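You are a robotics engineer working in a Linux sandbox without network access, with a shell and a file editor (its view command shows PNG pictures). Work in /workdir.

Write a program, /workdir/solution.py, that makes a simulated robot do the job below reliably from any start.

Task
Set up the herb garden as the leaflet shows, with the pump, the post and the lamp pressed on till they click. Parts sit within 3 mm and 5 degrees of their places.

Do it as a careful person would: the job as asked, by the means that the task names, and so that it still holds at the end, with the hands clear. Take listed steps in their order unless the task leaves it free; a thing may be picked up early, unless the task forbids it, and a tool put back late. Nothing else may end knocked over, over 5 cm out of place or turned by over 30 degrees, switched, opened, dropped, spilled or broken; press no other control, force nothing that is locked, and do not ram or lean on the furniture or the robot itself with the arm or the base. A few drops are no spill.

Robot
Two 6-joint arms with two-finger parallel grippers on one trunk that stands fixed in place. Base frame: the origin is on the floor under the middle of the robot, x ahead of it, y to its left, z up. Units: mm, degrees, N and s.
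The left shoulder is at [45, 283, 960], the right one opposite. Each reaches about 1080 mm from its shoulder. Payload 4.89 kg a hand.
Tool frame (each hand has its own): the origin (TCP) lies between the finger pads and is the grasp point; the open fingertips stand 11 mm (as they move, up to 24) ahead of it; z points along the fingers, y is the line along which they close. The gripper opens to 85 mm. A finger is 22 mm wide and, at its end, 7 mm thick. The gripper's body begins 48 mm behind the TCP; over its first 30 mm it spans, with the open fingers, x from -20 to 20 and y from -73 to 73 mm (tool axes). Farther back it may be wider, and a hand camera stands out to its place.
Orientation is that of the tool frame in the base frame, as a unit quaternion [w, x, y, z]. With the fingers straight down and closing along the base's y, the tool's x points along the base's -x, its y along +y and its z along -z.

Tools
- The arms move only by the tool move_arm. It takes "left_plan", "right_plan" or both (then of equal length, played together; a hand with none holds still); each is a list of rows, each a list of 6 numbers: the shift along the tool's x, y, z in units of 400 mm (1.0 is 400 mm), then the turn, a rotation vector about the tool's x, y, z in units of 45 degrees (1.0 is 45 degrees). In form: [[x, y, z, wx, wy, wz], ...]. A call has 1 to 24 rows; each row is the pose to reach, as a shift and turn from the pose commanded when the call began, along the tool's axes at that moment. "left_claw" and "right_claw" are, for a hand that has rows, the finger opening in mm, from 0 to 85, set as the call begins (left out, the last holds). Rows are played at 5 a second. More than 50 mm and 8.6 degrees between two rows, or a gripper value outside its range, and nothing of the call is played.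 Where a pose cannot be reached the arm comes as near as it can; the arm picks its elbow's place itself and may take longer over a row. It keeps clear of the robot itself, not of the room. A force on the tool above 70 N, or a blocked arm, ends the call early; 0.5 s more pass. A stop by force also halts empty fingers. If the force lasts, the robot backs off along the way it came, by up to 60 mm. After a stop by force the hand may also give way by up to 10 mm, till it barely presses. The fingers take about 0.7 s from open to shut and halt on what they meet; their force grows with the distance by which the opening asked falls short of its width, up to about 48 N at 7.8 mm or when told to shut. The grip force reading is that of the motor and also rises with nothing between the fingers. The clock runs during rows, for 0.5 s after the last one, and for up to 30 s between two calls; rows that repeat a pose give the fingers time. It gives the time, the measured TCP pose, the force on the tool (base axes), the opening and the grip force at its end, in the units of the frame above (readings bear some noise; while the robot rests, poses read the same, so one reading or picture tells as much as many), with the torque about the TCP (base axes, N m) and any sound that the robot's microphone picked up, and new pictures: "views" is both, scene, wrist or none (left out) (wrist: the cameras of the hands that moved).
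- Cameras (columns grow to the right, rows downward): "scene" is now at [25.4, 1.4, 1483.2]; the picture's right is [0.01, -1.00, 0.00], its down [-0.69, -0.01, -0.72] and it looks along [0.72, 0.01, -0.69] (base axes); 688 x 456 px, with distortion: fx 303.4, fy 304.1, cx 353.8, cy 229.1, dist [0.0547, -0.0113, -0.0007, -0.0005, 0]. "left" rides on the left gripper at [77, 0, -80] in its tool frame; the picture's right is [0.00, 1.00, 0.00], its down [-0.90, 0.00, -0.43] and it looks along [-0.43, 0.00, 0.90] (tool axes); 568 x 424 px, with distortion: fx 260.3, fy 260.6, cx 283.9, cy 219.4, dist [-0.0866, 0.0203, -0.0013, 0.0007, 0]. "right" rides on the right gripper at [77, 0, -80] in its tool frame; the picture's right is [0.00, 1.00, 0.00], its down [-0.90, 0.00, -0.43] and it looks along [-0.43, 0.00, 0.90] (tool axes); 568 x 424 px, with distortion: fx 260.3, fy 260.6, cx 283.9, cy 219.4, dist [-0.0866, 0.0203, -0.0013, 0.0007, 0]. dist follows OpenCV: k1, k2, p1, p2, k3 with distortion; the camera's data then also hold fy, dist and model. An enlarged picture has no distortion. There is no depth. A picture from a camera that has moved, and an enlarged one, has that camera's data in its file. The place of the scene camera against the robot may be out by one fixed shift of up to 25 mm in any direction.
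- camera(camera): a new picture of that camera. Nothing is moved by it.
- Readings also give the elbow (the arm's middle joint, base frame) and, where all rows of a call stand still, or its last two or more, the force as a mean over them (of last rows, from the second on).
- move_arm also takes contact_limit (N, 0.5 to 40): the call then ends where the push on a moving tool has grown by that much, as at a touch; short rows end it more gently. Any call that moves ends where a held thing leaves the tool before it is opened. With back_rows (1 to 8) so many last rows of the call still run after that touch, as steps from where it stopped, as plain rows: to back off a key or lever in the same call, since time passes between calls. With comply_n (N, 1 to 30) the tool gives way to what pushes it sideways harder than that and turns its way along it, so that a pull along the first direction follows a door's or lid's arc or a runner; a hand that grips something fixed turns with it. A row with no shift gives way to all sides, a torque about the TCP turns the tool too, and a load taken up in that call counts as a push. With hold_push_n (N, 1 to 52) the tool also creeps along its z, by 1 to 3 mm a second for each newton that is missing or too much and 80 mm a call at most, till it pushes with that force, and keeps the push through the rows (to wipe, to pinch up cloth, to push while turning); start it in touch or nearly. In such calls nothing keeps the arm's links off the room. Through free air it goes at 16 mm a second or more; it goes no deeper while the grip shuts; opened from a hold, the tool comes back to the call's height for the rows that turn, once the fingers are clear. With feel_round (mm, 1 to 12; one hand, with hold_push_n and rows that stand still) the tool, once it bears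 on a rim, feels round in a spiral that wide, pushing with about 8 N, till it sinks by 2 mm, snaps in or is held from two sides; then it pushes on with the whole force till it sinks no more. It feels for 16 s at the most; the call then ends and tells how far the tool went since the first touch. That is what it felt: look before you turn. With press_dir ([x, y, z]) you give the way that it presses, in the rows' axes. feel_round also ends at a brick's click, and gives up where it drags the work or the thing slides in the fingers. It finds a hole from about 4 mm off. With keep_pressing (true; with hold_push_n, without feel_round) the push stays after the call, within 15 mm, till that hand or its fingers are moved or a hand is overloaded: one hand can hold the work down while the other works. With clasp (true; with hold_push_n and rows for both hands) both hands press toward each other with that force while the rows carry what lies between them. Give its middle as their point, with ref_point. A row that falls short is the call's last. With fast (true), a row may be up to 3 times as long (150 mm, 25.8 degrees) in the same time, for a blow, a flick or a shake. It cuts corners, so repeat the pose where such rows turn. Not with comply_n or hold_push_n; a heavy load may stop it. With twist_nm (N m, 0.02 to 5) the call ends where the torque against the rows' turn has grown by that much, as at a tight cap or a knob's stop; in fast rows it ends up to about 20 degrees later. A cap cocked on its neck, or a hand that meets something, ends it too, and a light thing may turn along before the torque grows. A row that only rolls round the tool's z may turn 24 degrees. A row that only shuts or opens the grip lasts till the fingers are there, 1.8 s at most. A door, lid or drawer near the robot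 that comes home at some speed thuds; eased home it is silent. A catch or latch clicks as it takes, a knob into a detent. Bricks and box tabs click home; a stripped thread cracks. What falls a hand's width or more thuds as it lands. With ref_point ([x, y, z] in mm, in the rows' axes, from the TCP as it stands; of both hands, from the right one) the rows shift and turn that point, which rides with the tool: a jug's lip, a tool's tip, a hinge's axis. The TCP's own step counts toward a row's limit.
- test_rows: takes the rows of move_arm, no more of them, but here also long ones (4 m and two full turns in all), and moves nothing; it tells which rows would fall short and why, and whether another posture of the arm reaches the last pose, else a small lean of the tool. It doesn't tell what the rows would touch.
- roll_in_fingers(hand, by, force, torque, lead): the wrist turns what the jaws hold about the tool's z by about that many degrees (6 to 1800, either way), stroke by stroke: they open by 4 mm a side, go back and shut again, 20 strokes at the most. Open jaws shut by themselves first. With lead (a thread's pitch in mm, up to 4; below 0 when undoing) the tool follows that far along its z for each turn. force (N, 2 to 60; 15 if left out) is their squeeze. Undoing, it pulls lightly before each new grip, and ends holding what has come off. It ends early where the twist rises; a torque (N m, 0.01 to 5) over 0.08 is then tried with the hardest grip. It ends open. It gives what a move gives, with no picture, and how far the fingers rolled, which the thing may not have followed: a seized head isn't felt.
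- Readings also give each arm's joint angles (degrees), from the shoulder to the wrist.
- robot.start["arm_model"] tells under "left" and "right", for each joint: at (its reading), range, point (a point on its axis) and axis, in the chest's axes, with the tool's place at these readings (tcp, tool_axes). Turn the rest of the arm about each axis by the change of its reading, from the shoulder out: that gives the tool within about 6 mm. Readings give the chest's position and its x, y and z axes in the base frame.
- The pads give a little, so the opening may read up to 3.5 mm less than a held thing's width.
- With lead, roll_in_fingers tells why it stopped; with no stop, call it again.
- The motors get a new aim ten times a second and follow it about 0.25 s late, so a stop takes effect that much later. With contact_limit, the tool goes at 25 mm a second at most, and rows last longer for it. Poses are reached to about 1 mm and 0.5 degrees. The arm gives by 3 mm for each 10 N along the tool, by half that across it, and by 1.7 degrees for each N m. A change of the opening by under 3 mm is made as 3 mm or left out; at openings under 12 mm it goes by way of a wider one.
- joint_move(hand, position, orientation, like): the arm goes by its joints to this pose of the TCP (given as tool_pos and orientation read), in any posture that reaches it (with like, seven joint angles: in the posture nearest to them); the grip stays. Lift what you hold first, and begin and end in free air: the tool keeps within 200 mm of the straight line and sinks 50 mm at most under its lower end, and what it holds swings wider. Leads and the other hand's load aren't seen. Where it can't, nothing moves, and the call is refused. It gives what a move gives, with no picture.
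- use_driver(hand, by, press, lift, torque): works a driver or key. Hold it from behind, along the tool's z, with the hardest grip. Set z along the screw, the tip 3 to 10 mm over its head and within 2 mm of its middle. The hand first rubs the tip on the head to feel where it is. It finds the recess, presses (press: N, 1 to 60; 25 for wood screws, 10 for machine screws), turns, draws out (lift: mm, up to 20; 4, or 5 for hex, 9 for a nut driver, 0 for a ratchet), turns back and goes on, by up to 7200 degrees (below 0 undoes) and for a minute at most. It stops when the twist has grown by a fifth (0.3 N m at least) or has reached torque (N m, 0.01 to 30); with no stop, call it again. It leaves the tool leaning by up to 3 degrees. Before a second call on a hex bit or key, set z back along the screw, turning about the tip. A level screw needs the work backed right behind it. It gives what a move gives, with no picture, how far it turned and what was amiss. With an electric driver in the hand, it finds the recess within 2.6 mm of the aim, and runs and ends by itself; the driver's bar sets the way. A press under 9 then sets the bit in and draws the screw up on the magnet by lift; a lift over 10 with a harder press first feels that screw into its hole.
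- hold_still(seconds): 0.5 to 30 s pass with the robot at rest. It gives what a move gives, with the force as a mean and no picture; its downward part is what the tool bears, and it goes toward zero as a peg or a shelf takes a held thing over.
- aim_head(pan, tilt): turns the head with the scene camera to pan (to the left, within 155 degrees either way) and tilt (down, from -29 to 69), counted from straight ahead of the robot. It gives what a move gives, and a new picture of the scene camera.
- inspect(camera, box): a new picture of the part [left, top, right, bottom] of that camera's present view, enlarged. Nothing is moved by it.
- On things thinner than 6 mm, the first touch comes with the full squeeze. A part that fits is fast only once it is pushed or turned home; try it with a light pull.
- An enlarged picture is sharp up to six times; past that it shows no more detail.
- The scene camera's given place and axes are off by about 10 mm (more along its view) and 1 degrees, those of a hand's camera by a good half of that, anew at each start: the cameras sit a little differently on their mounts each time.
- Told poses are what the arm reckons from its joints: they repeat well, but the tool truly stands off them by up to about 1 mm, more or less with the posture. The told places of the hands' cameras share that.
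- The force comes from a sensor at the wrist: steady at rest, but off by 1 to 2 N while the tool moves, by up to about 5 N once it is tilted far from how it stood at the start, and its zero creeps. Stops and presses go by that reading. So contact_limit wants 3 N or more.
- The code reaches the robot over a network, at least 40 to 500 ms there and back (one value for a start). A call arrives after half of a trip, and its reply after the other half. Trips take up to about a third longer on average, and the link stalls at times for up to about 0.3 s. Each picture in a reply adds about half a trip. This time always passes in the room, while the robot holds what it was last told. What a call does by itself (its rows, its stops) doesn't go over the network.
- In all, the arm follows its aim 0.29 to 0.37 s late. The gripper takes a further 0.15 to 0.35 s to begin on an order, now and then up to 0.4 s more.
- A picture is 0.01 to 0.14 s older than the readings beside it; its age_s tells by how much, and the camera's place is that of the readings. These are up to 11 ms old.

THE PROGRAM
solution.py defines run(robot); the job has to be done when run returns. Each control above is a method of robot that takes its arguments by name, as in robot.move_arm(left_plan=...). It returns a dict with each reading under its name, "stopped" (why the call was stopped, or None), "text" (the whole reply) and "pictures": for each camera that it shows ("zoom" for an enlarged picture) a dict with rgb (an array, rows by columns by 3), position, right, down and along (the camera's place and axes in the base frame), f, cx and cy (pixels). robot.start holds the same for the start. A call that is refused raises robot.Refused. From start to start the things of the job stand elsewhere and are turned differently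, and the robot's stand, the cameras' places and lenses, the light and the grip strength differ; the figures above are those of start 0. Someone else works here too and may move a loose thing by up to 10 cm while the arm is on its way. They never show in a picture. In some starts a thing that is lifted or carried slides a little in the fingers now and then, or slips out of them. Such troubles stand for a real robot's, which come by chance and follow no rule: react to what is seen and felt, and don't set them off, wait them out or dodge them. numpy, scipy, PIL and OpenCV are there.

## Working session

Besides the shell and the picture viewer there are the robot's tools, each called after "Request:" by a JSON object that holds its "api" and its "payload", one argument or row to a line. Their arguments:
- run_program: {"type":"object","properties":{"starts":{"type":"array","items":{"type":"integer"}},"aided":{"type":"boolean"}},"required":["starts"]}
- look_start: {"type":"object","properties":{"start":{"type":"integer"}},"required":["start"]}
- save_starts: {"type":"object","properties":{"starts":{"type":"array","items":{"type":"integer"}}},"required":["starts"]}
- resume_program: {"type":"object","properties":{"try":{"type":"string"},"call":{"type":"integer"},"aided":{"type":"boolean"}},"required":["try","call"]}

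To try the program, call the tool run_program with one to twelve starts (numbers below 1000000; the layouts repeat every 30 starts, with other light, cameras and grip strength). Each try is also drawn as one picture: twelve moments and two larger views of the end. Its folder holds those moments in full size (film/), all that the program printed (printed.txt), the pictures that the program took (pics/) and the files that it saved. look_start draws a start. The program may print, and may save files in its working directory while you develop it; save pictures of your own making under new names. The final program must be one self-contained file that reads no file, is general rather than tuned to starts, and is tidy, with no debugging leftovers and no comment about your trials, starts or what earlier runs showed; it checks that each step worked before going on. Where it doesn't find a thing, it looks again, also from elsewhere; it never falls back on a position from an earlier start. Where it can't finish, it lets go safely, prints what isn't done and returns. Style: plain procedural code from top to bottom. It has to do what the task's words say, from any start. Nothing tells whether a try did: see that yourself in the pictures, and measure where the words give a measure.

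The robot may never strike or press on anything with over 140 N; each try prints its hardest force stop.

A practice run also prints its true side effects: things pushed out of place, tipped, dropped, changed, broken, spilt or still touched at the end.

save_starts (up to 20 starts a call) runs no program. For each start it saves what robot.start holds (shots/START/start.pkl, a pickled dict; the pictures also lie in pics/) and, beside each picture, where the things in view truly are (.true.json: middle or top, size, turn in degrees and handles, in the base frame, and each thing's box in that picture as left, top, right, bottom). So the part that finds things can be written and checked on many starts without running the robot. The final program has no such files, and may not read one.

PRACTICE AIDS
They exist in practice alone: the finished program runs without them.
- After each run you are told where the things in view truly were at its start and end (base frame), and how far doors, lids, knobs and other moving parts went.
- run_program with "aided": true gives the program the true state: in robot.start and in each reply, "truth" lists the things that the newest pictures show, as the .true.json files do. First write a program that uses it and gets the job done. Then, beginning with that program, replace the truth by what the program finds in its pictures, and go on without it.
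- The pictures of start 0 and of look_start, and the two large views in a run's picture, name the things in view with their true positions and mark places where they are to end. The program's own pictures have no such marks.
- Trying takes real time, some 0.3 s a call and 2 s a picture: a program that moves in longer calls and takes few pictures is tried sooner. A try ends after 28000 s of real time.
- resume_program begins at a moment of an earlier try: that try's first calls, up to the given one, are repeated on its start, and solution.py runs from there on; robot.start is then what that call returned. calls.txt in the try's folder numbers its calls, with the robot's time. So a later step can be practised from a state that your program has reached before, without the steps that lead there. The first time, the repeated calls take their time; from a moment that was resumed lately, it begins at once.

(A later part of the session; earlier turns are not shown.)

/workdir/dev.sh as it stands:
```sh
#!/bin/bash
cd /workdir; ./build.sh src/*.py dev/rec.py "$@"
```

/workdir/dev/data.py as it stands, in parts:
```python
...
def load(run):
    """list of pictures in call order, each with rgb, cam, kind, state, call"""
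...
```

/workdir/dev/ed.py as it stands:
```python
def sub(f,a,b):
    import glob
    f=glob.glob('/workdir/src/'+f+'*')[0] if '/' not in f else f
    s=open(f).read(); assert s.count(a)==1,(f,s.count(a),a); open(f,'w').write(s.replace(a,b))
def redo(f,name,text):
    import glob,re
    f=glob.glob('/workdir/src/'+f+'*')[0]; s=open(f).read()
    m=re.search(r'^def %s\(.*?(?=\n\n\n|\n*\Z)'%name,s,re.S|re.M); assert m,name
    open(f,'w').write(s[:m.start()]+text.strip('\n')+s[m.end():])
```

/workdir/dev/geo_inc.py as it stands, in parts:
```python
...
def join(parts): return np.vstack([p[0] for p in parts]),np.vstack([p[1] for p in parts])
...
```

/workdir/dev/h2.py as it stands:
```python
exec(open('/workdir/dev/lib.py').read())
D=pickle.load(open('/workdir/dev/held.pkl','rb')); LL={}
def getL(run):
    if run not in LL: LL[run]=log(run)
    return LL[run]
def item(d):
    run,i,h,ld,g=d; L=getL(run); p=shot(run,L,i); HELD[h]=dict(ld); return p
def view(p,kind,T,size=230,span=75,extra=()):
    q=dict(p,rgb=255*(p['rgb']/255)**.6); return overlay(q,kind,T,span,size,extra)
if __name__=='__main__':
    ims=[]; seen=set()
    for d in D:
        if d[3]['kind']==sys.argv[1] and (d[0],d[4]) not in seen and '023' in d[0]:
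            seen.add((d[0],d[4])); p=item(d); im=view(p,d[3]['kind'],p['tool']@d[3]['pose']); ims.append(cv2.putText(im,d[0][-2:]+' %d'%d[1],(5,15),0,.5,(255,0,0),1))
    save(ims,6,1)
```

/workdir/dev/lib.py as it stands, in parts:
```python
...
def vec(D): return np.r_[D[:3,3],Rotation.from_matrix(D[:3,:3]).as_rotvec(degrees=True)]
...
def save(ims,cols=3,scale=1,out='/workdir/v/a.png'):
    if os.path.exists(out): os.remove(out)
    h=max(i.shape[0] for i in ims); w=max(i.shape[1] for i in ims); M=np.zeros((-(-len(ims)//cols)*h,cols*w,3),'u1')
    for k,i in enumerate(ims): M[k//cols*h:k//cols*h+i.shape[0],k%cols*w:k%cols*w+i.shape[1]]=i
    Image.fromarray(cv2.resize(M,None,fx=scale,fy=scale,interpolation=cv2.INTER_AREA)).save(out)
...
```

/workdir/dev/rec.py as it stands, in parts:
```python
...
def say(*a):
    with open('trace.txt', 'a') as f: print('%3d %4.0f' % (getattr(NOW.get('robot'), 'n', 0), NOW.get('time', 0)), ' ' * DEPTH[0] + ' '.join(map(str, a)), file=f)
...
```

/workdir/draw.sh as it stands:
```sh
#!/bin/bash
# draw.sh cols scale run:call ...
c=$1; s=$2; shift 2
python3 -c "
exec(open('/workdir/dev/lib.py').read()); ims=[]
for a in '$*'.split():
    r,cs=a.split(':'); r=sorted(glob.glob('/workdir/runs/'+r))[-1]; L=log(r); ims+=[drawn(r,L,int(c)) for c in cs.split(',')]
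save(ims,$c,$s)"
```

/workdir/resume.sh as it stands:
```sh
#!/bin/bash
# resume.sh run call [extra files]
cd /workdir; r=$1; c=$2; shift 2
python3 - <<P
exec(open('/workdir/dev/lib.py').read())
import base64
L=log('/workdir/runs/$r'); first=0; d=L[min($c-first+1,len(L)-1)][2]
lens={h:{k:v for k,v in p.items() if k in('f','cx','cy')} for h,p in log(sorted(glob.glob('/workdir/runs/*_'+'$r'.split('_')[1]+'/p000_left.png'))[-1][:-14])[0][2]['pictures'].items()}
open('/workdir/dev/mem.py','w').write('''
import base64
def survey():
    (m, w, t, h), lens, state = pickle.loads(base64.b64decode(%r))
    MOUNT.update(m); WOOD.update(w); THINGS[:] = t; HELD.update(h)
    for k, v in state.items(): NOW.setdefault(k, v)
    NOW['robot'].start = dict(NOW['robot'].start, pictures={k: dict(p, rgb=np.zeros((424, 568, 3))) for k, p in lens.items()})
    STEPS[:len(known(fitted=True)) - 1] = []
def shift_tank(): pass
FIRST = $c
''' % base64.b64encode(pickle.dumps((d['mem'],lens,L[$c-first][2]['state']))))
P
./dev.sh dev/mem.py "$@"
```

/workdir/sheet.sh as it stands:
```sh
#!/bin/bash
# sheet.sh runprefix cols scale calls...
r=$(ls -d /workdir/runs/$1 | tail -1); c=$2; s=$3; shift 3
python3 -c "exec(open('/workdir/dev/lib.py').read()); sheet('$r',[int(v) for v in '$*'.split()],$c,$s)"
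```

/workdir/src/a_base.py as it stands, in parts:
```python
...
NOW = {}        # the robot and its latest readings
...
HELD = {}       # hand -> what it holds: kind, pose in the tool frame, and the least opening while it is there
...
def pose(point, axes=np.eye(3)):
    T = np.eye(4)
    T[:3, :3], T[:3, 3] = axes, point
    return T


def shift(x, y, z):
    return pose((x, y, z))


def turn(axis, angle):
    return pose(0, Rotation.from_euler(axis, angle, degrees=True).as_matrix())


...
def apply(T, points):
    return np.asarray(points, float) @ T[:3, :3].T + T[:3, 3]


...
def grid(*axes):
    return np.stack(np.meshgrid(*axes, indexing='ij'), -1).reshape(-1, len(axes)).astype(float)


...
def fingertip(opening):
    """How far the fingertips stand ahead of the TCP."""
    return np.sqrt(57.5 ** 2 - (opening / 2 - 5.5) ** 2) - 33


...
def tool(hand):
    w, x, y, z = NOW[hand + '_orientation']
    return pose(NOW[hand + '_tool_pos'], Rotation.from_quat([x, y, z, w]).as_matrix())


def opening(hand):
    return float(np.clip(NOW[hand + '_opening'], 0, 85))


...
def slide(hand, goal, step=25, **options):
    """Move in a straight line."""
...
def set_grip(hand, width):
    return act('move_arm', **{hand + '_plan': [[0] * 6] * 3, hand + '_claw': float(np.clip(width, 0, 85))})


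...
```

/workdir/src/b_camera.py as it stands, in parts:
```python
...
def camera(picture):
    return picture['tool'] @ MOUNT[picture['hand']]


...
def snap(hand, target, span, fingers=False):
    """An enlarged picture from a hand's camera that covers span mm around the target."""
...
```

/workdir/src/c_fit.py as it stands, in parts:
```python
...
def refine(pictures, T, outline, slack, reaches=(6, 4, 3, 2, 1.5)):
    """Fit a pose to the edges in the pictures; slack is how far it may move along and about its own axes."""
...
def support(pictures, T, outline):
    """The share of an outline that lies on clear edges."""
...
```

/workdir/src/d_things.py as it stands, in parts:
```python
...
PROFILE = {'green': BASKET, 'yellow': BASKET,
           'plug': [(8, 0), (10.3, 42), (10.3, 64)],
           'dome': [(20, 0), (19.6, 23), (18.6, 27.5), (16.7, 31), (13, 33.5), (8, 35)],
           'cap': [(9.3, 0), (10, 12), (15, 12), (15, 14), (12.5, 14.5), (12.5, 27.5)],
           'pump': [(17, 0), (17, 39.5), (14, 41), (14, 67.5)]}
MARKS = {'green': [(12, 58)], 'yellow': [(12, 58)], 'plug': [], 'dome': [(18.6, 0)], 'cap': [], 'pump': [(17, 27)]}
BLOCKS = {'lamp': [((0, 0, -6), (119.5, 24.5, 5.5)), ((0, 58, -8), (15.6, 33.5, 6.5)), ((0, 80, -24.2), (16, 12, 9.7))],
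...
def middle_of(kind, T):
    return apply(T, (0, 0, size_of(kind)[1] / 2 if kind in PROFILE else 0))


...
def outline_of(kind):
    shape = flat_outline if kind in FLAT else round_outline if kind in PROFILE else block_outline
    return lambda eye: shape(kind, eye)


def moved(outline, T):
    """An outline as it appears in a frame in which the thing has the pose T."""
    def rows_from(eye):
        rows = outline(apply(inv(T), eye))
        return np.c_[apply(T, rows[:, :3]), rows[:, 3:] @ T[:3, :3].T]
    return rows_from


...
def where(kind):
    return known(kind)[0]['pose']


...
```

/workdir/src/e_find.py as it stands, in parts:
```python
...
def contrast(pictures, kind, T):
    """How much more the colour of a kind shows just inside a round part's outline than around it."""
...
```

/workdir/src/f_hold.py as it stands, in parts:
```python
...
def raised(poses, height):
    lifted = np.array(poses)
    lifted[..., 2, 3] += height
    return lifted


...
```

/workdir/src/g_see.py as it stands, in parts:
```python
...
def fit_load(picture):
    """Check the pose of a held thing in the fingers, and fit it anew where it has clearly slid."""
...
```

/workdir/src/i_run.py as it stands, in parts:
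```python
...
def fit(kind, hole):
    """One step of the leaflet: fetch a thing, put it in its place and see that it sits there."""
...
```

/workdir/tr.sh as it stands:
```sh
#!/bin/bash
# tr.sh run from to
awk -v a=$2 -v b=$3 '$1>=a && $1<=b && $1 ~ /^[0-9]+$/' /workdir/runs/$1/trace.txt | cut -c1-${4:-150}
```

View /workdir/v/a.png

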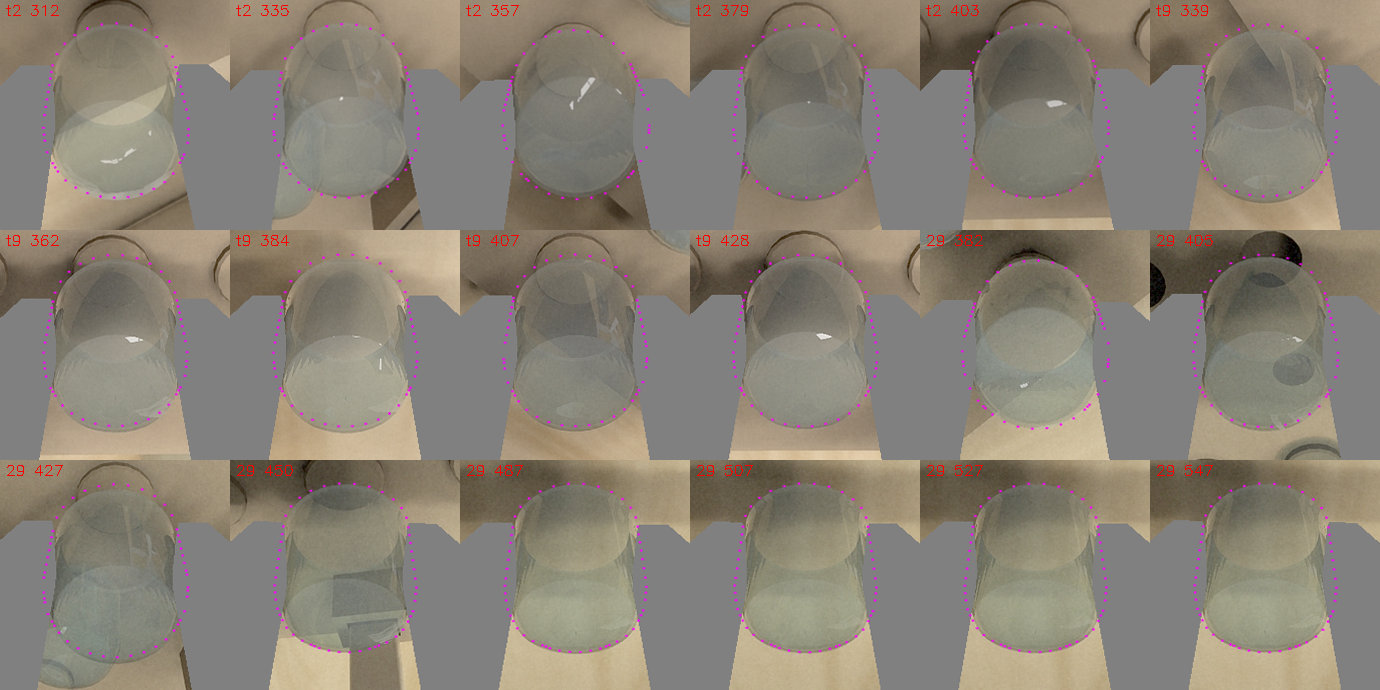

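```bash
cd /workdir && export OMP_NUM_THREADS=1 && python3 - <<'E'
exec(open('/workdir/dev/ed.py').read())
sub('d',"'plug': [(8, 0), (10.3, 42), (10.3, 64)],","'plug': [(6.3, 0), (7.75, 1.8), (10.3, 44), (10.3, 64)],")
sub('d',"'cap': [(9.3, 0), (10, 12),","'cap': [(7.4, 0), (9.4, 3), (9.8, 12),")
E
cat > dev/h8.py <<'E'
__name__='x'; exec(open('/workdir/dev/h2.py').read())
if len(sys.argv)>2: exec(open(sys.argv[2]).read())
kinds=sys.argv[1].split(','); res={}; bad=[]; t0=time.time(); n=0
PERT=[(0,0,0),(0,-4,0),(0,0,8),(0,0,-8),(3,0,0),(-3,-3,0),(0,-7,4)]
cnt={}
for k,d in enumerate(D):
    kind=d[3]['kind']
    if kind not in kinds or '023' not in d[0] or (d[0][-2:]=='29' and d[1]>480): continue
    cnt[d[0],d[4]]=cnt.get((d[0],d[4]),0)+1
    if cnt[d[0],d[4]]>3 or cnt[d[0],d[4]]==1 and kind in PROFILE and abs(d[3]['pose'][2,2])>.5: continue
    p=item(d); H=d[3]['pose']; h=d[2]; pads=shift(0,0,fingertip(opening(h))-7)
    for j,(x,z,a) in enumerate(PERT):
        if j and (j+k)%2: continue
        HELD[h]['pose']=pads@shift(x,0,z)@turn('y',a)@inv(pads)@H
        s=fit_load(p); n+=1; E=inv(H)@HELD[h]['pose']; e=vec(E); key={'lamp':(0,80,-34)}.get(kind,(0,0,0)); f=apply(E,key)-key
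        r=np.r_[norm(f[:2]),abs(f[2]),norm(e[3:5])]; res.setdefault((kind,j>0),[]).append(r)
        if r[0]>(2.5 if j else 1.2) or r[2]>(5 if j else 2): bad.append('%s:%d/%d %s s%.2f'%(d[0][-2:],d[1],j,np.round(r,1),s))
for k in sorted(res): r=np.array(res[k]); print(k,len(r),'med',np.median(r,0),'90%',np.percentile(r,90,0),'max',r.max(0))
print(len(bad),'bad',' | '.join(bad[:14])); print('%.2f s each'%((time.time()-t0)/n))
E
(python3 dev/h8.py plug,cap,pump,post > /tmp/o1 &  python3 dev/h8.py green,yellow,dome,lamp,deck > /tmp/o2; wait); cat /tmp/o1 /tmp/o2
```

```text
('cap', False) 4 med [1.08 0.26 0.16] 90% [1.73 0.78 4.03] max [1.78 0.94 5.65]
('cap', True) 12 med [1.65 0.79 1.85] 90% [2.3  1.69 5.87] max [6.37 6.38 5.88]
('plug', False) 32 med [0.69 0.27 0.57] 90% [7.47 1.96 3.61] max [ 8.4   3.41 10.21]
('plug', True) 96 med [2.09 1.03 1.7 ] 90% [9.17 2.78 8.6 ] max [11.51  7.06 15.57]
('post', False) 6 med [1.29 0.19 0.16] 90% [1.8  0.74 0.35] max [1.91 0.76 0.37]
('post', True) 18 med [1.14 3.17 0.45] 90% [2.37 3.95 1.37] max [9.81 7.65 2.83]
('pump', False) 9 med [0.46 0.51 1.17] 90% [1.92 1.99 1.5 ] max [2.25 2.12 1.57]
('pump', True) 27 med [0.54 1.13 1.04] 90% [2.09 3.39 2.74] max [ 4.2   7.9  10.28]
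73 bad t2:55/0 [1.6 0.3 1. ] s0.59 | t2:57/0 [1.8 0.2 1.2] s0.63 | t2:57/6 [ 4.2  7.9 10.3] s0.61 | t2:239/0 [4.6 1.8 3. ] s0.62 | t2:239/2 [4.6 1.8 3. ] s0.62 | t2:239/4 [4.4 1.6 3. ] s0.61 | t2:239/6 [4.9 2.3 3.1] s0.61 | t2:241/0 [3.6 1.7 2.1] s0.66 | t2:241/1 [3.6 1.7 2.2] s0.66 | t2:241/3 [3.6 1.7 2.1] s0.66 | t2:241/5 [3.7 2.4 1.9] s0.66 | t2:262/0 [7.3 2.8 3. ] s0.54 | t2:262/3 [7.6 2.8 3.3] s0.55 | t2:262/5 [5.1 1.2 3.1] s0.48
0.15 s each
('deck', False) 9 med [0.73 0.99 0.38] 90% [0.78 1.43 0.53] max [0.87 1.71 0.59]
('deck', True) 27 med [0.68 1.   0.39] 90% [0.85 1.53 0.58] max [0.87 1.71 0.61]
('dome', False) 26 med [2.57 1.37 7.43] 90% [4.48 4.34 8.39] max [6.85 5.02 9.06]
('dome', True) 78 med [2.1  1.23 7.65] 90% [3.7  3.72 8.22] max [ 4.91  5.04 15.32]
('green', False) 18 med [0.08 0.18 0.05] 90% [1.16 1.3  0.47] max [1.43 1.46 0.77]
('green', True) 54 med [0.98 1.6  0.41] 90% [1.64 2.74 0.81] max [2.22 3.21 1.3 ]
('lamp', False) 3 med [0.93 1.49 0.12] 90% [1.57 1.52 1.43] max [1.73 1.53 1.75]
('lamp', True) 9 med [1.08 1.08 0.22] 90% [1.8  1.84 1.97] max [2.23 3.1  2.89]
('yellow', False) 12 med [0.82 0.74 0.32] 90% [1.07 1.17 1.04] max [1.17 1.25 1.44]
('yellow', True) 36 med [1.44 1.6  0.29] 90% [2.13 3.03 0.78] max [2.27 3.45 1.69]
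85 bad t2:122/0 [1.3 1.5 0.2] s0.73 | t2:124/0 [1.4 1.3 0.1] s0.69 | t2:314/0 [4.2 1.2 8.1] s0.70 | t2:314/2 [2.4 3.9 7.8] s0.70 | t2:314/4 [3.3 0.5 8.3] s0.73 | t2:316/1 [1.7 0.3 8.7] s0.80 | t2:316/3 [2.1 0.2 8. ] s0.74 | t2:316/5 [2.3 1.2 7.4] s0.81 | t2:337/1 [0.2 1.3 8.2] s0.70 | t2:337/3 [1.8 1.8 8.1] s0.72 | t2:337/5 [0.9 0.3 7.3] s0.69 | t2:339/0 [6.8 3.9 8.3] s0.60 | t2:339/2 [1.8 3.8 7.8] s0.59 | t2:339/4 [0.3 2.6 7.8] s0.58
0.16 s each
```

```bash
cd /workdir && export OMP_NUM_THREADS=1 && cat > dev/h9.py <<'E'
__name__='x'; exec(open('/workdir/dev/h2.py').read())
if len(sys.argv)>2: exec(open(sys.argv[2]).read())
ims=[]
for a in sys.argv[1].split(','):
    r,c=a.split(':'); d=[d for d in D if '023' in d[0] and d[0][-2:]==r and d[1]==int(c)][0]; p=item(d); H=d[3]['pose']; k=d[3]['kind']
    s0=support([p],p['tool']@H,outline_of(k)); s=fit_load(p); T=p['tool']@HELD[d[2]]['pose']
    im=view(p,k,p['tool']@H,330,{'post':140,'lamp':260}.get(k,80),[(k,T,(0,255,0))]); ims.append(cv2.putText(im,a+' %.2f %.2f'%(s0,s),(5,15),0,.5,(255,0,0),1))
save(ims,4,1)
E
python3 -c "
import pickle
D=pickle.load(open('/workdir/dev/held.pkl','rb')); print([(d[0][-2:],d[1],d[3]['kind']) for d in D if '023' in d[0] and d[3]['kind'] in('post','cap')])"; python3 dev/h9.py t2:239,t2:241,t2:262,t2:264,t9:244,29:179,29:263,t2:55
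```

```text
[('t2', 425, 'cap'), ('t2', 427, 'cap'), ('t2', 429, 'cap'), ('t2', 446, 'post'), ('t2', 449, 'post'), ('t2', 451, 'post'), ('t2', 456, 'post'), ('t2', 458, 'post'), ('t2', 460, 'post'), ('t2', 465, 'post'), ('t2', 467, 'post'), ('t2', 469, 'post'), ('t9', 451, 'cap'), ('t9', 453, 'cap'), ('t9', 455, 'cap'), ('t9', 472, 'post'), ('t9', 475, 'post'), ('t9', 477, 'post')]Traceback (most recent call last):
  File "/workdir/dev/h9.py", line 5, in <module>
    r,c=a.split(':'); d=[d for d in D if '023' in d[0] and d[0][-2:]==r and d[1]==int(c)][0]; p=item(d); H=d[3]['pose']; k=d[3]['kind']
                        ~~~~~~~~~~~~~~~~~~~~~~~~~~~~~~~~~~~~~~~~~~~~~~~~~~~~~~~~~~~~~~~~~^^^
IndexError: list index out of range
```

View /workdir/v/a.png

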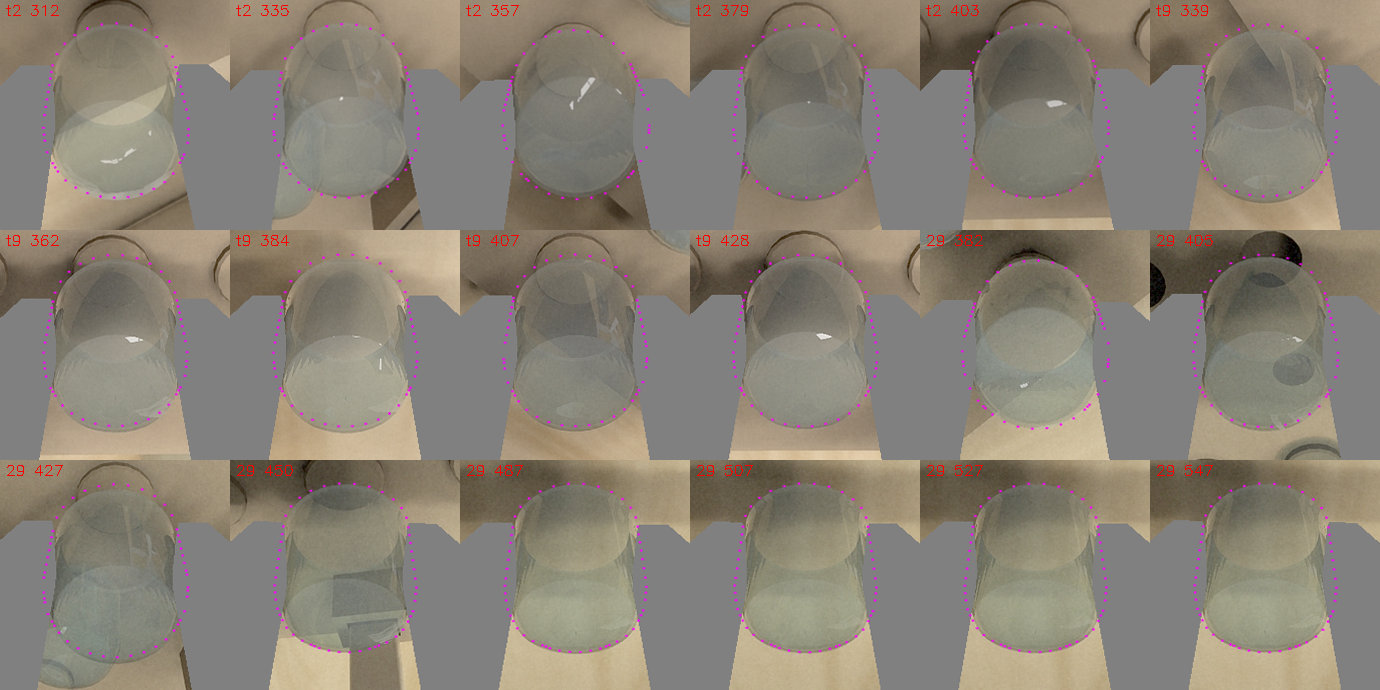

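```bash
cd /workdir && export OMP_NUM_THREADS=1 && rm -f v/a.png && python3 dev/h9.py t2:239,t2:241,t2:262,29:179,29:263,t2:55,t2:427,t2:451
```

```text
(no output)
```

View /workdir/v/a.png

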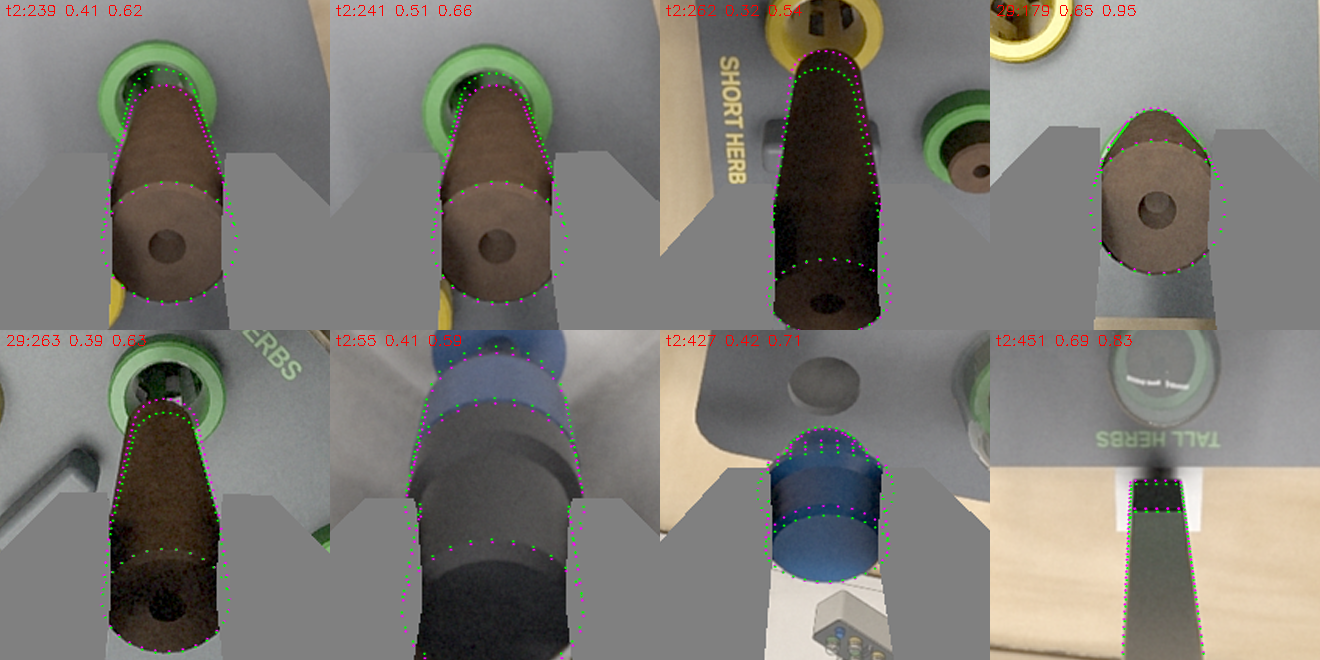

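```bash
cd /workdir && export OMP_NUM_THREADS=1 && python3 - <<'E'
exec(open('/workdir/dev/ed.py').read())
sub('d',"(14, 41), (14, 67.5)]}","(14, 41), (14, 66), (12, 68)]}")
sub('d',"'pump': [(17, 27)]}","'pump': [(17, 27), (12, 68)]}")
E
cat > dev/fl.py <<'E'
def coarser(picture, target, pixels):
    """The picture reduced so that a millimetre at the target spans no more than some pixels."""
    k = min(pixels * norm(camera(picture)[:3, 3] - target) / picture['f'], 1)
    rgb = cv2.resize(picture['rgb'], None, fx=k, fy=k, interpolation=cv2.INTER_AREA)
    return dict(picture, rgb=rgb, soft=cv2.GaussianBlur(np.sqrt(rgb + 4), (0, 0), .8), f=picture['f'] * k,
                centre=(picture['centre'] + .5) * k - .5, maps={})
PX=float(os.environ.get('PX',1.5)); CW=float(os.environ.get('CW',.5)); MG=float(os.environ.get('MG',.1))
def fit_load(picture):
    load = HELD[picture['hand']]
    kind = load['kind']
    pads = shift(0, 0, fingertip(opening(picture['hand'])) - 7)
    held = inv(pads) @ load['pose']
    outline = moved(outline_of(kind), held)
    picture = coarser(picture, middle_of(kind, picture['tool'] @ load['pose']), PX)

    def fitted(start, slack, reaches):
        T = refine([picture], picture['tool'] @ pads @ start, outline, slack, reaches)
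        s = support([picture], T, outline)
        c = contrast([picture], kind, T @ held) if kind in PROFILE else s
        return (1 - CW) * s + CW * c, T

    score, T = fitted(np.eye(4), (.3, .2, .2, .15, .3, .1), (3, 2, 1.5))
    starts = [shift(x, 0, z) @ turn('y', pitch) for x, z, pitch in grid((-3, 0, 3), (0, 5), (-8, 0, 8))]
    others = [fitted(start, (2, .2, 2, .2, 3, .2), (5, 3, 2, 1.5)) for start in starts]
    DBG.append((kind, score, max(o[0] for o in others)))
    score, T = max([(score + MG, T)] + others, key=lambda fit: fit[0])
    if score > .35:
        load['pose'] = inv(picture['tool']) @ T @ held
    return score
DBG=[]
E
cat >> dev/h8.py <<'E'
if 'DBG' in globals():
    for kind in kinds:
        A=np.array([(a,b-a) for (k,a,b),j in zip(DBG,JS) if k==kind and j==0]); B=np.array([(a,b-a) for (k,a,b),j in zip(DBG,JS) if k==kind and j])
        print(kind,'nominal score',np.percentile(A[:,0],[0,50]),'gain',np.percentile(A[:,1],[50,90,100]),'slid score',np.percentile(B[:,0],[50,100]),'gain',np.percentile(B[:,1],[0,10,50]))
E
sed -i 's/        s=fit_load(p); n+=1;/        JS.append(j); s=fit_load(p); n+=1;/; s/^cnt={}/cnt={}; JS=[]/; s/bad\[:14\]/bad[:6]/' dev/h8.py
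(python3 dev/h8.py plug,cap,pump,post dev/fl.py > /tmp/o1 &  python3 dev/h8.py green,yellow,dome,lamp,deck dev/fl.py > /tmp/o2; wait); cat /tmp/o1 /tmp/o2
```

```text
('cap', False) 4 med [0.06 0.04 0.01] 90% [0.08 0.04 0.01] max [0.09 0.04 0.01]
('cap', True) 12 med [0.75 0.46 0.38] 90% [2.88 2.78 5.81] max [5.75 6.03 5.99]
('plug', False) 32 med [0.09 0.02 0.03] 90% [0.12 0.03 0.04] max [7.23 0.58 9.64]
('plug', True) 96 med [0.53 0.87 0.46] 90% [2.46 2.38 2.53] max [7.8  5.57 8.03]
('post', False) 6 med [0.95 0.01 0.26] 90% [2.74 4.16 0.44] max [3.12 4.31 0.58]
('post', True) 18 med [1.7  1.9  0.29] 90% [3.12 4.15 0.62] max [6.75 4.33 2.93]
('pump', False) 9 med [0.07 0.09 0.02] 90% [3.09 2.61 2.98] max [11.71  3.19 11.93]
('pump', True) 27 med [0.86 1.9  1.33] 90% [9.23 4.45 9.52] max [12.86  6.14 13.22]
29 bad t2:55/5 [5.1 0.9 5.4] s0.51 | t2:57/0 [11.7  3.2 11.9] s0.53 | t2:57/2 [12.   4.  12.9] s0.54 | t2:57/4 [11.8  2.9 11.8] s0.52 | t2:57/6 [12.9  2.6 13.2] s0.50 | t2:264/0 [7.2 0.6 9.6] s0.73
0.13 s each
plug nominal score [0.56 0.72] gain [0.02 0.06 0.1 ] slid score [0.47 0.72] gain [0.07 0.15 0.26]
cap nominal score [0.65 0.69] gain [0.02 0.04 0.04] slid score [0.4  0.57] gain [0.11 0.18 0.3 ]
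pump nominal score [0.37 0.49] gain [0.08 0.13 0.15] slid score [0.35 0.53] gain [0.06 0.15 0.24]
post nominal score [0.77 0.79] gain [0.07 0.14 0.15] slid score [0.47 0.76] gain [0.11 0.12 0.35]
('deck', False) 9 med [0.65 0.98 0.39] 90% [0.78 1.42 0.49] max [0.87 1.71 0.49]
('deck', True) 27 med [0.66 1.02 0.39] 90% [0.85 1.53 0.55] max [0.88 1.74 0.59]
('dome', False) 26 med [0.37 0.22 7.8 ] 90% [2.51 2.36 8.05] max [2.81 4.85 8.16]
('dome', True) 78 med [1.32 0.97 7.94] 90% [ 2.79  3.31 11.74] max [ 7.35  7.09 16.37]
('green', False) 18 med [0.14 0.03 0.02] 90% [0.21 0.11 0.05] max [0.22 0.12 0.05]
('green', True) 54 med [0.86 0.9  0.37] 90% [1.6  2.11 1.08] max [2.58 2.46 1.98]
('lamp', False) 3 med [1.1  0.68 0.2 ] 90% [1.28 1.05 0.75] max [1.32 1.14 0.89]
('lamp', True) 9 med [1.   0.94 0.22] 90% [1.49 2.71 2.51] max [2.18 4.54 2.87]
('yellow', False) 12 med [0.15 0.04 0.04] 90% [0.18 0.14 0.05] max [0.23 0.18 0.05]
('yellow', True) 36 med [1.22 1.01 0.4 ] 90% [2.   2.19 1.29] max [3.97 2.89 1.96]
88 bad t2:314/0 [2.4 3.2 7.8] s0.65 | t2:314/2 [2.1 0.1 8. ] s0.67 | t2:314/4 [2.  0.5 8. ] s0.60 | t2:314/6 [ 0.8  0.6 12.1] s0.58 | t2:316/1 [0.3 1.6 7.9] s0.63 | t2:316/3 [2.  0.2 8. ] s0.63
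0.12 s each
green nominal score [0.78 0.82] gain [0.02 0.06 0.07] slid score [0.53 0.69] gain [0.16 0.22 0.32]
yellow nominal score [0.73 0.79] gain [0.03 0.07 0.08] slid score [0.51 0.68] gain [0.14 0.21 0.34]
dome nominal score [0.17 0.38] gain [0.14 0.21 0.26] slid score [0.27 0.6 ] gain [0.01 0.07 0.23]
lamp nominal score [0.59 0.67] gain [0.22 0.31 0.33] slid score [0.23 0.48] gain [0.42 0.49 0.68]
deck nominal score [0.48 0.57] gain [0.17 0.24 0.31] slid score [0.25 0.42] gain [0.29 0.37 0.51]
```

```bash
cd /workdir && export OMP_NUM_THREADS=1 && ./tr.sh 023_start9 470 490 130; cat > dev/x2.py <<'E'
def shift_tank():
    hand='right'; set_grip(hand,0); T0=tool(hand); A=where('tank')[:3,:3]
    foot=apply(T0,HELD[hand]['pose'][:3,3]); say('foot',apply(inv(where('tank')),foot))
    snap(hand,foot,70); snap(hand,foot,140)
    def probe(dx,dy):
        T=pose(A@[dx,dy,0])@T0
        slide(hand,T); slide(hand,raised(T,-11),1.5,contact_limit=3)
        d=(tool(hand)-T); F=np.array(NOW[hand+'_wrist_force'])
        say('probe',dx,dy,'sank %.1f'%d[2,3],'at',A.T@(tool(hand)-T0)[:3,3],F)
        slide(hand,T,3); return d[2,3]<-9.5
    out=[]
    for dx,dy in [(0,0)]+[(d,0) for d in(-3,-2,-1,1,2,3)]+[(0,d) for d in(-3,-2,-1,1,2,3)]+[(1.5,1.5),(-1.5,-1.5),(1.5,-1.5),(-1.5,1.5)]:
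        out.append((dx,dy,int(probe(dx,dy))))
    print(out); slide(hand,T0); snap(hand,foot,70)
    raise SystemError
E
./resume.sh 023_start9 479 dev/x2.py
```

```text
471 1063   =clasp True <858.8 -280.1 935.4 y179.4 t179.8> F[-0.7 -0.6  0.3] w20.1 g58
472 1066  =pick True 
472 1066  insert right post None
473 1066    =fit_load 0.85 post<-2.5 -0.1 200.4 y-89.8 t179.7>
476 1072    =fit_load 0.89 post<-2.5 -0.1 200.4 y-89.8 t179.7>
476 1072    =fit_garden True [<723.7 42.3 830.0 y126.7 t0.1> 0.97]
478 1074    =fit_load 0.91 post<-2.5 -0.1 200.4 y-89.8 t179.7>
478 1074    =fit_garden True [<723.7 42.4 830.1 y126.6 t0.1> 0.96]
479 1076   =line_up <657.3 -6.1 992.1 y-142.5 t179.9> 
479 1076     ! move_arm stopped=row 18 (right hand): the force on the tool change [array([657.4,  -6.1, 991.9])] heard=None
480 1081      ! move_arm stopped= [array([658.6,  -6.2, 990.6])] heard=snap
481 1084   =press None <658.6 -6.2 990.6 y-142.3 t179.7> F[ 1.3 -1.6 19.8] w20.1 g59
483 1089  =release <661.5 -4.9 790.2 y-52.5 t0.5> <657.0 -6.5 1035.4 y-142.3 t179.8> F[-0.2 -0.6 -0.5] w29.4 g0
483 1089 fit lamp None
483 1089  =choose [left lamp<898.7 423.2 757.1 y-85.0 t8.5>] 
483 1089  measure_garden left
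489 1103   =fit_garden True [<723.4 43.8 830.2 y126.6 t0.1> 0.60]
489 1103  pick left lamp<898.7 423.2 757.1 y-85.0 t8.5> <723.1 42.2 1006.6 y127.3 t0.6>
```

Request:
{"api": "resume_program", "payload": {
  "try": "023_start9",
  "call": 479
}}

```text
start 9: the program ran to its end; ended at 1163 s after 56 calls; force stops 0; side effects: herb post is still touched; picture: runs/024_start9/film.png
truly, at the start (base frame, mm): garden tank middle [718.0, 32.0, 777.0], turned 127.0 degrees; planting deck middle [729.0, 380.0, 756.0], turned -85.0 degrees; green pod basket middle [675.0, -172.0, 764.0], turned -90.0 degrees; peat plug middle [730.0, -172.0, 767.0], turned -90.0 degrees; pod dome middle [868.0, -417.0, 765.0], turned 139.0 degrees; green pod basket middle [675.0, -280.0, 764.0], turned -90.0 degrees; peat plug middle [730.0, -226.0, 767.0], turned -90.0 degrees; pod dome middle [792.0, -226.0, 765.0], turned -90.0 degrees; green pod basket middle [611.0, -303.0, 759.0], turned -22.0 degrees; peat plug middle [628.0, -220.0, 762.0], turned 100.0 degrees; pod dome middle [922.0, -191.0, 747.0], turned -153.0 degrees; yellow pod basket middle [675.0, -226.0, 764.0], turned -90.0 degrees; peat plug middle [730.0, -334.0, 767.0], turned -90.0 degrees; pod dome middle [792.0, -334.0, 765.0], turned -90.0 degrees; yellow pod basket middle [675.0, -388.0, 764.0], turned -90.0 degrees; peat plug middle [748.0, -438.0, 762.0], turned -9.0 degrees
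truly, at the end (base frame, mm): garden tank middle [710.0, 34.0, 777.0], turned 127.0 degrees; planting deck middle [721.0, 42.0, 831.0], turned 127.0 degrees; green pod basket middle [703.0, 28.0, 810.0], turned -23.0 degrees; peat plug middle [767.0, 24.0, 818.0], turned -81.0 degrees; pod dome middle [754.0, -38.0, 846.0], turned 158.0 degrees; green pod basket middle [651.0, 96.0, 810.0], turned -54.0 degrees; peat plug middle [717.0, 93.0, 817.0], turned -14.0 degrees; pod dome middle [704.0, 28.0, 846.0], turned -68.0 degrees; green pod basket middle [755.0, -39.0, 810.0], turned 55.0 degrees; peat plug middle [651.0, 97.0, 817.0], turned 132.0 degrees; pod dome middle [652.0, 96.0, 846.0], turned -134.0 degrees; yellow pod basket middle [717.0, 93.0, 810.0], turned -15.0 degrees; peat plug middle [703.0, 28.0, 817.0], turned -8.0 degrees; pod dome middle [717.0, 93.0, 846.0], turned -53.0 degrees; yellow pod basket middle [767.0, 24.0, 810.0], turned -52.0 degrees; peat plug middle [755.0, -39.0, 817.0], turned 90.0 degrees
[(0, 0, 0), (-3, 0, 0), (-2, 0, 0), (-1, 0, 0), (1, 0, 0), (2, 0, 0), (3, 0, 0), (0, -3, 0), (0, -2, 0), (0, -1, 0), (0, 1, 0), (0, 2, 0), (0, 3, 0), (1.5, 1.5, 0), (-1.5, -1.5, 0), (1.5, -1.5, 0), (-1.5, 1.5, 0)]
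: _run(Rec(robot))
         ~~~~^^^^^^^^^^^^
  File "solution.py", line 1550, in run
    shift_tank()
    ~~~~~~~~~~^^
  File "solution.py", line 1660, in shift_tank
    raise SystemError
SystemError

cpu 2
```

```bash
cd /workdir && export OMP_NUM_THREADS=1 && grep -E "probe|foot" runs/024_start9/trace.txt | cut -c1-120; ls runs/024_start9 | grep zoom; ./sheet.sh 024_start9 3 0.8 $(ls runs/024_start9 | grep zoom | cut -c2-4 | sed 's/^0*//')
```

```text
481 1083 foot [ -0.7  79.6 -34.5]
485 1087 probe 0 0 sank 0.0 at [-0.1  0.1  0. ] [0.1 0.2 1.6]
488 1092 probe -3 0 sank -0.2 at [-2.1 -0.3 -0.2] [0.1 1.5 0.4]
491 1096 probe -2 0 sank 0.2 at [-2.2  0.3  0.2] [0.  2.1 0.1]
494 1101 probe -1 0 sank 0.1 at [-1.2  0.6  0.1] [ 0.3 -0.2  1.4]
497 1105 probe 1 0 sank 0.3 at [ 0.4 -0.   0.3] [ 0.4 -1.4  0.8]
500 1110 probe 2 0 sank 0.1 at [ 2.2 -0.6  0.1] [ 1.7 -1.8  0.1]
503 1114 probe 3 0 sank 0.2 at [ 3.3 -0.3  0.2] [ 0.4 -0.3  0. ]
506 1118 probe 0 -3 sank -0.1 at [ 0.8 -1.9 -0.1] [-0.7 -0.2  1.2]
509 1123 probe 0 -2 sank -0.0 at [ 0.  -2.4 -0. ] [-2.6  0.7  0.9]
512 1128 probe 0 -1 sank 0.1 at [ 0.  -1.6  0.1] [-0.9  1.8  1.5]
515 1132 probe 0 1 sank 0.1 at [-1.1  0.7  0.1] [0.  2.6 0.7]
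518 1136 probe 0 2 sank 0.0 at [-0.4  1.9  0. ] [ 3.2  2.1 -0.3]
521 1141 probe 0 3 sank 0.3 at [-0.3  3.5  0.3] [2.6 1.8 0. ]
524 1146 probe 1.5 1.5 sank 0.0 at [1.8 2.7 0. ] [ 0.7 -1.9  0.8]
527 1150 probe -1.5 -1.5 sank 0.3 at [-0.4 -0.8  0.3] [-0.3 -1.6  0.9]
530 1154 probe 1.5 -1.5 sank 0.1 at [ 1.2 -1.3  0.1] [-0.9 -0.7  0.3]
533 1159 probe -1.5 1.5 sank 0.2 at [-1.2  0.8  0.2] [-0.1  1.1  0.7]
p481_zoom.png
p482_zoom.png
p535_zoom.png
```

View /workdir/v/a.png

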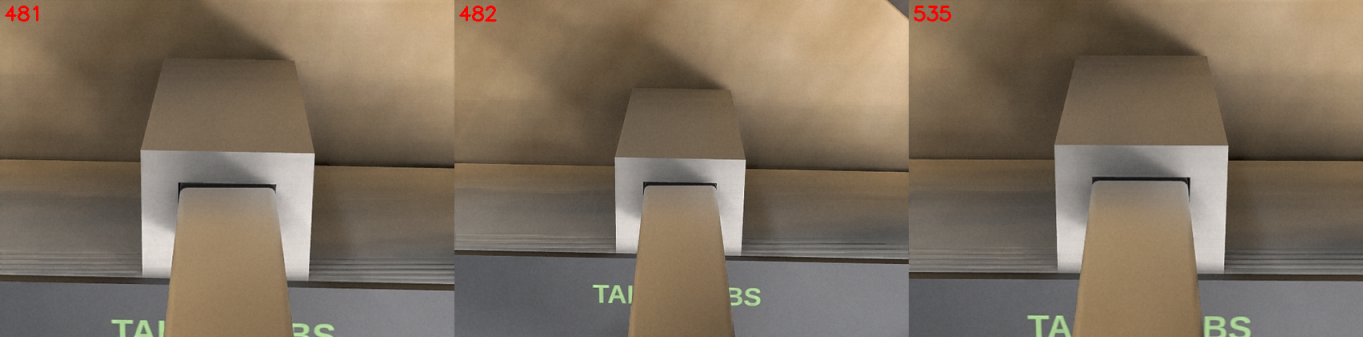

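```bash
cd /workdir && export OMP_NUM_THREADS=1 && ./resume.sh 023_start9 478 dev/x2.py
```

```text
(no output)
```

Request:
{"api": "resume_program", "payload": {
  "try": "023_start9",
  "call": 478
}}

```text
start 9: the program ran to its end; ended at 1181 s after 56 calls; force stops 0; side effects: herb post is still touched; picture: runs/025_start9/film.png
truly, at the start (base frame, mm): garden tank middle [718.0, 32.0, 777.0], turned 127.0 degrees; planting deck middle [729.0, 380.0, 756.0], turned -85.0 degrees; green pod basket middle [675.0, -172.0, 764.0], turned -90.0 degrees; peat plug middle [730.0, -172.0, 767.0], turned -90.0 degrees; pod dome middle [868.0, -417.0, 765.0], turned 139.0 degrees; green pod basket middle [675.0, -280.0, 764.0], turned -90.0 degrees; peat plug middle [730.0, -226.0, 767.0], turned -90.0 degrees; pod dome middle [792.0, -226.0, 765.0], turned -90.0 degrees; green pod basket middle [611.0, -303.0, 759.0], turned -22.0 degrees; peat plug middle [628.0, -220.0, 762.0], turned 100.0 degrees; pod dome middle [922.0, -191.0, 747.0], turned -153.0 degrees; yellow pod basket middle [675.0, -226.0, 764.0], turned -90.0 degrees; peat plug middle [730.0, -334.0, 767.0], turned -90.0 degrees; pod dome middle [792.0, -334.0, 765.0], turned -90.0 degrees; yellow pod basket middle [675.0, -388.0, 764.0], turned -90.0 degrees; peat plug middle [748.0, -438.0, 762.0], turned -9.0 degrees
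truly, at the end (base frame, mm): garden tank middle [713.0, 34.0, 777.0], turned 127.0 degrees; planting deck middle [724.0, 42.0, 831.0], turned 127.0 degrees; green pod basket middle [706.0, 28.0, 810.0], turned -23.0 degrees; peat plug middle [770.0, 24.0, 818.0], turned -82.0 degrees; pod dome middle [757.0, -39.0, 846.0], turned 157.0 degrees; green pod basket middle [655.0, 96.0, 810.0], turned -54.0 degrees; peat plug middle [720.0, 93.0, 817.0], turned -15.0 degrees; pod dome middle [707.0, 28.0, 846.0], turned -69.0 degrees; green pod basket middle [757.0, -39.0, 810.0], turned 55.0 degrees; peat plug middle [654.0, 97.0, 817.0], turned 132.0 degrees; pod dome middle [655.0, 97.0, 846.0], turned -135.0 degrees; yellow pod basket middle [720.0, 93.0, 810.0], turned -16.0 degrees; peat plug middle [706.0, 28.0, 817.0], turned -9.0 degrees; pod dome middle [721.0, 93.0, 846.0], turned -53.0 degrees; yellow pod basket middle [770.0, 23.0, 810.0], turned -53.0 degrees; peat plug middle [757.0, -39.0, 817.0], turned 89.0 degrees
[(0, 0, 0), (-3, 0, 0), (-2, 0, 0), (-1, 0, 0), (1, 0, 0), (2, 0, 0), (3, 0, 0), (0, -3, 1), (0, -2, 1), (0, -1, 1), (0, 1, 0), (0, 2, 0), (0, 3, 0), (1.5, 1.5, 0), (-1.5, -1.5, 0), (1.5, -1.5, 0), (-1.5, 1.5, 0)]
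: _run(Rec(robot))
         ~~~~^^^^^^^^^^^^
  File "solution.py", line 1550, in run
    shift_tank()
    ~~~~~~~~~~^^
  File "solution.py", line 1660, in shift_tank
    raise SystemError
SystemError

cpu 1
```

```bash
cd /workdir && export OMP_NUM_THREADS=1 && r=$(ls runs | tail -1); grep -E "probe|foot" runs/$r/trace.txt | cut -c1-120; ./sheet.sh $r 3 0.8 $(ls runs/$r | grep zoom | cut -c2-4 | sed 's/^0*//')
```

```text
480 1078 foot [-1.7 81.   4.6]
484 1084 probe 0 0 sank -8.4 at [ 0.7 -0.1 -8.4] [-0.2 -0.5 -0.2]
487 1089 probe -3 0 sank -6.7 at [-2.3 -0.4 -6.7] [-0.8  0.4  0.3]
490 1095 probe -2 0 sank -8.8 at [-1.6 -0.5 -8.8] [ 0.   0.2 -0.2]
493 1102 probe -1 0 sank -8.5 at [-0.6 -0.6 -8.5] [0.5 0.2 1. ]
496 1107 probe 1 0 sank -5.5 at [ 1.1  0.  -5.5] [-0.2 -0.3  1. ]
499 1113 probe 2 0 sank -8.0 at [ 1.9 -0.5 -8. ] [ 0.3  0.1 -0.1]
502 1119 probe 3 0 sank -7.3 at [ 2.5 -0.  -7.3] [ 0.5 -0.3  0.4]
505 1125 probe 0 -3 sank -11.3 at [  0.1  -2.6 -11.3] [-1.1 -0.3  0.4]
508 1132 probe 0 -2 sank -10.9 at [ -0.2  -1.9 -10.9] [ 0.6 -0.8  0.1]
511 1138 probe 0 -1 sank -11.0 at [  0.2  -1.  -11. ] [ 0.1 -0.2  0. ]
514 1144 probe 0 1 sank -5.6 at [ 0.4  1.7 -5.6] [-0.5 -0.6  1.4]
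517 1149 probe 0 2 sank -5.6 at [-0.2  2.3 -5.6] [ 0.3 -0.5  0.7]
520 1155 probe 0 3 sank -5.4 at [ 0.3  2.8 -5.4] [0.5 0.  0.5]
523 1160 probe 1.5 1.5 sank -5.4 at [ 1.5  1.1 -5.4] [0.4 0.2 0.9]
526 1166 probe -1.5 -1.5 sank -5.6 at [-1.9 -0.7 -5.6] [ 0.6 -0.1  1.1]
529 1172 probe 1.5 -1.5 sank -8.6 at [ 1.3 -2.  -8.6] [ 0.3 -0.1 -0.4]
532 1177 probe -1.5 1.5 sank -5.6 at [-1.5  1.3 -5.6] [0.1 0.1 1.1]
```

View /workdir/v/a.png

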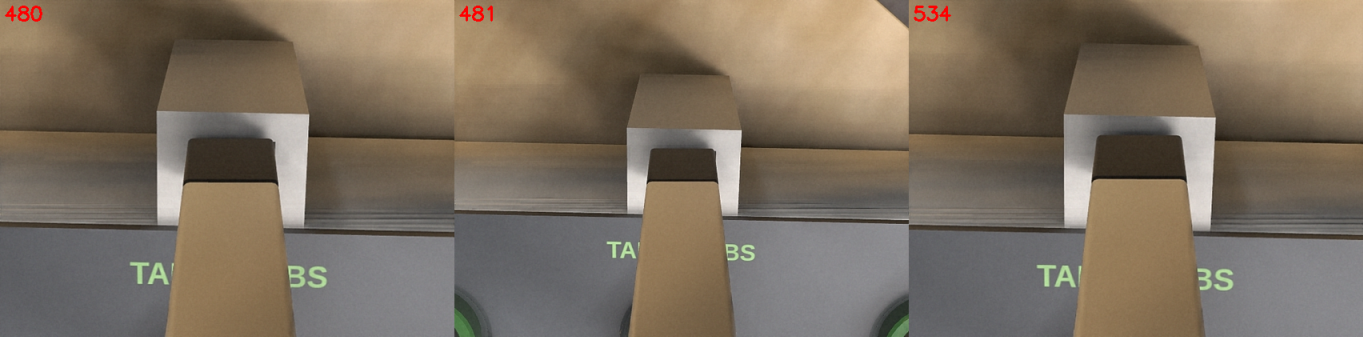

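```bash
cd /workdir && export OMP_NUM_THREADS=1 && ./tr.sh 023_start9 500 535 130 | cut -c10-; ./draw.sh 3 0.8 023_start9:501,504,520,509 023_start2:57 023_start9:82
```

```text
  =clasp True <970.7 427.6 772.4 y-175.0 t170.9> F[-0.3  0.6 -0.5] w31.9 g59
 =pick True 
 insert left lamp None
   =fit_load 0.87 lamp<76.2 -0.7 6.5 y-90.5 t179.8>
   =fit_load 0.83 lamp<76.1 -0.7 6.4 y-90.5 t179.8>
   =follow False [<659.0 -3.8 791.7 y127.3 t0.6> 0.00]
   measure_garden left
    =fit_garden True [<723.1 42.6 830.1 y126.6 t0.1> 0.70]
   =fit_load 0.86 lamp<76.0 -0.7 6.4 y-90.5 t179.8>
   =follow False [<658.7 -5.1 791.6 y127.2 t0.6> 0.00]
   measure_garden left
    =fit_garden True [<722.6 43.2 830.3 y126.5 t0.1> 0.78]
   =fit_load 0.84 lamp<76.0 -0.7 6.4 y-90.5 t179.8>
   =follow False [<658.1 -4.4 791.9 y127.2 t0.6> 0.00]
  =line_up <661.8 -4.4 1013.0 y36.7 t179.3> 
    ! move_arm stopped=row 11 (left hand): the force on the tool changed [array([ 662.1,   -4.2, 1017.6])] heard=None
  =press None <662.4 -4.3 1013.4 y36.5 t179.5> F[ 1.   2.1 16.6] w31.9 g58
  =press None <662.4 -4.4 1013.3 y36.4 t179.8> F[ 0.1  2.5 24.2] w31.9 g59
     ! move_arm stopped= [array([ 662.3,   -4.2, 1012.2])] heard=snap
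  =press None <662.3 -4.2 1012.2 y36.4 t179.9> F[-0.8  3.3 31.6] w31.9 g59
 =release <723.1 41.4 1005.8 y126.9 t0.2> <661.9 -4.6 1049.7 y36.3 t179.4> F[-0.8  0.9 -0.3] w41.9 g0
```

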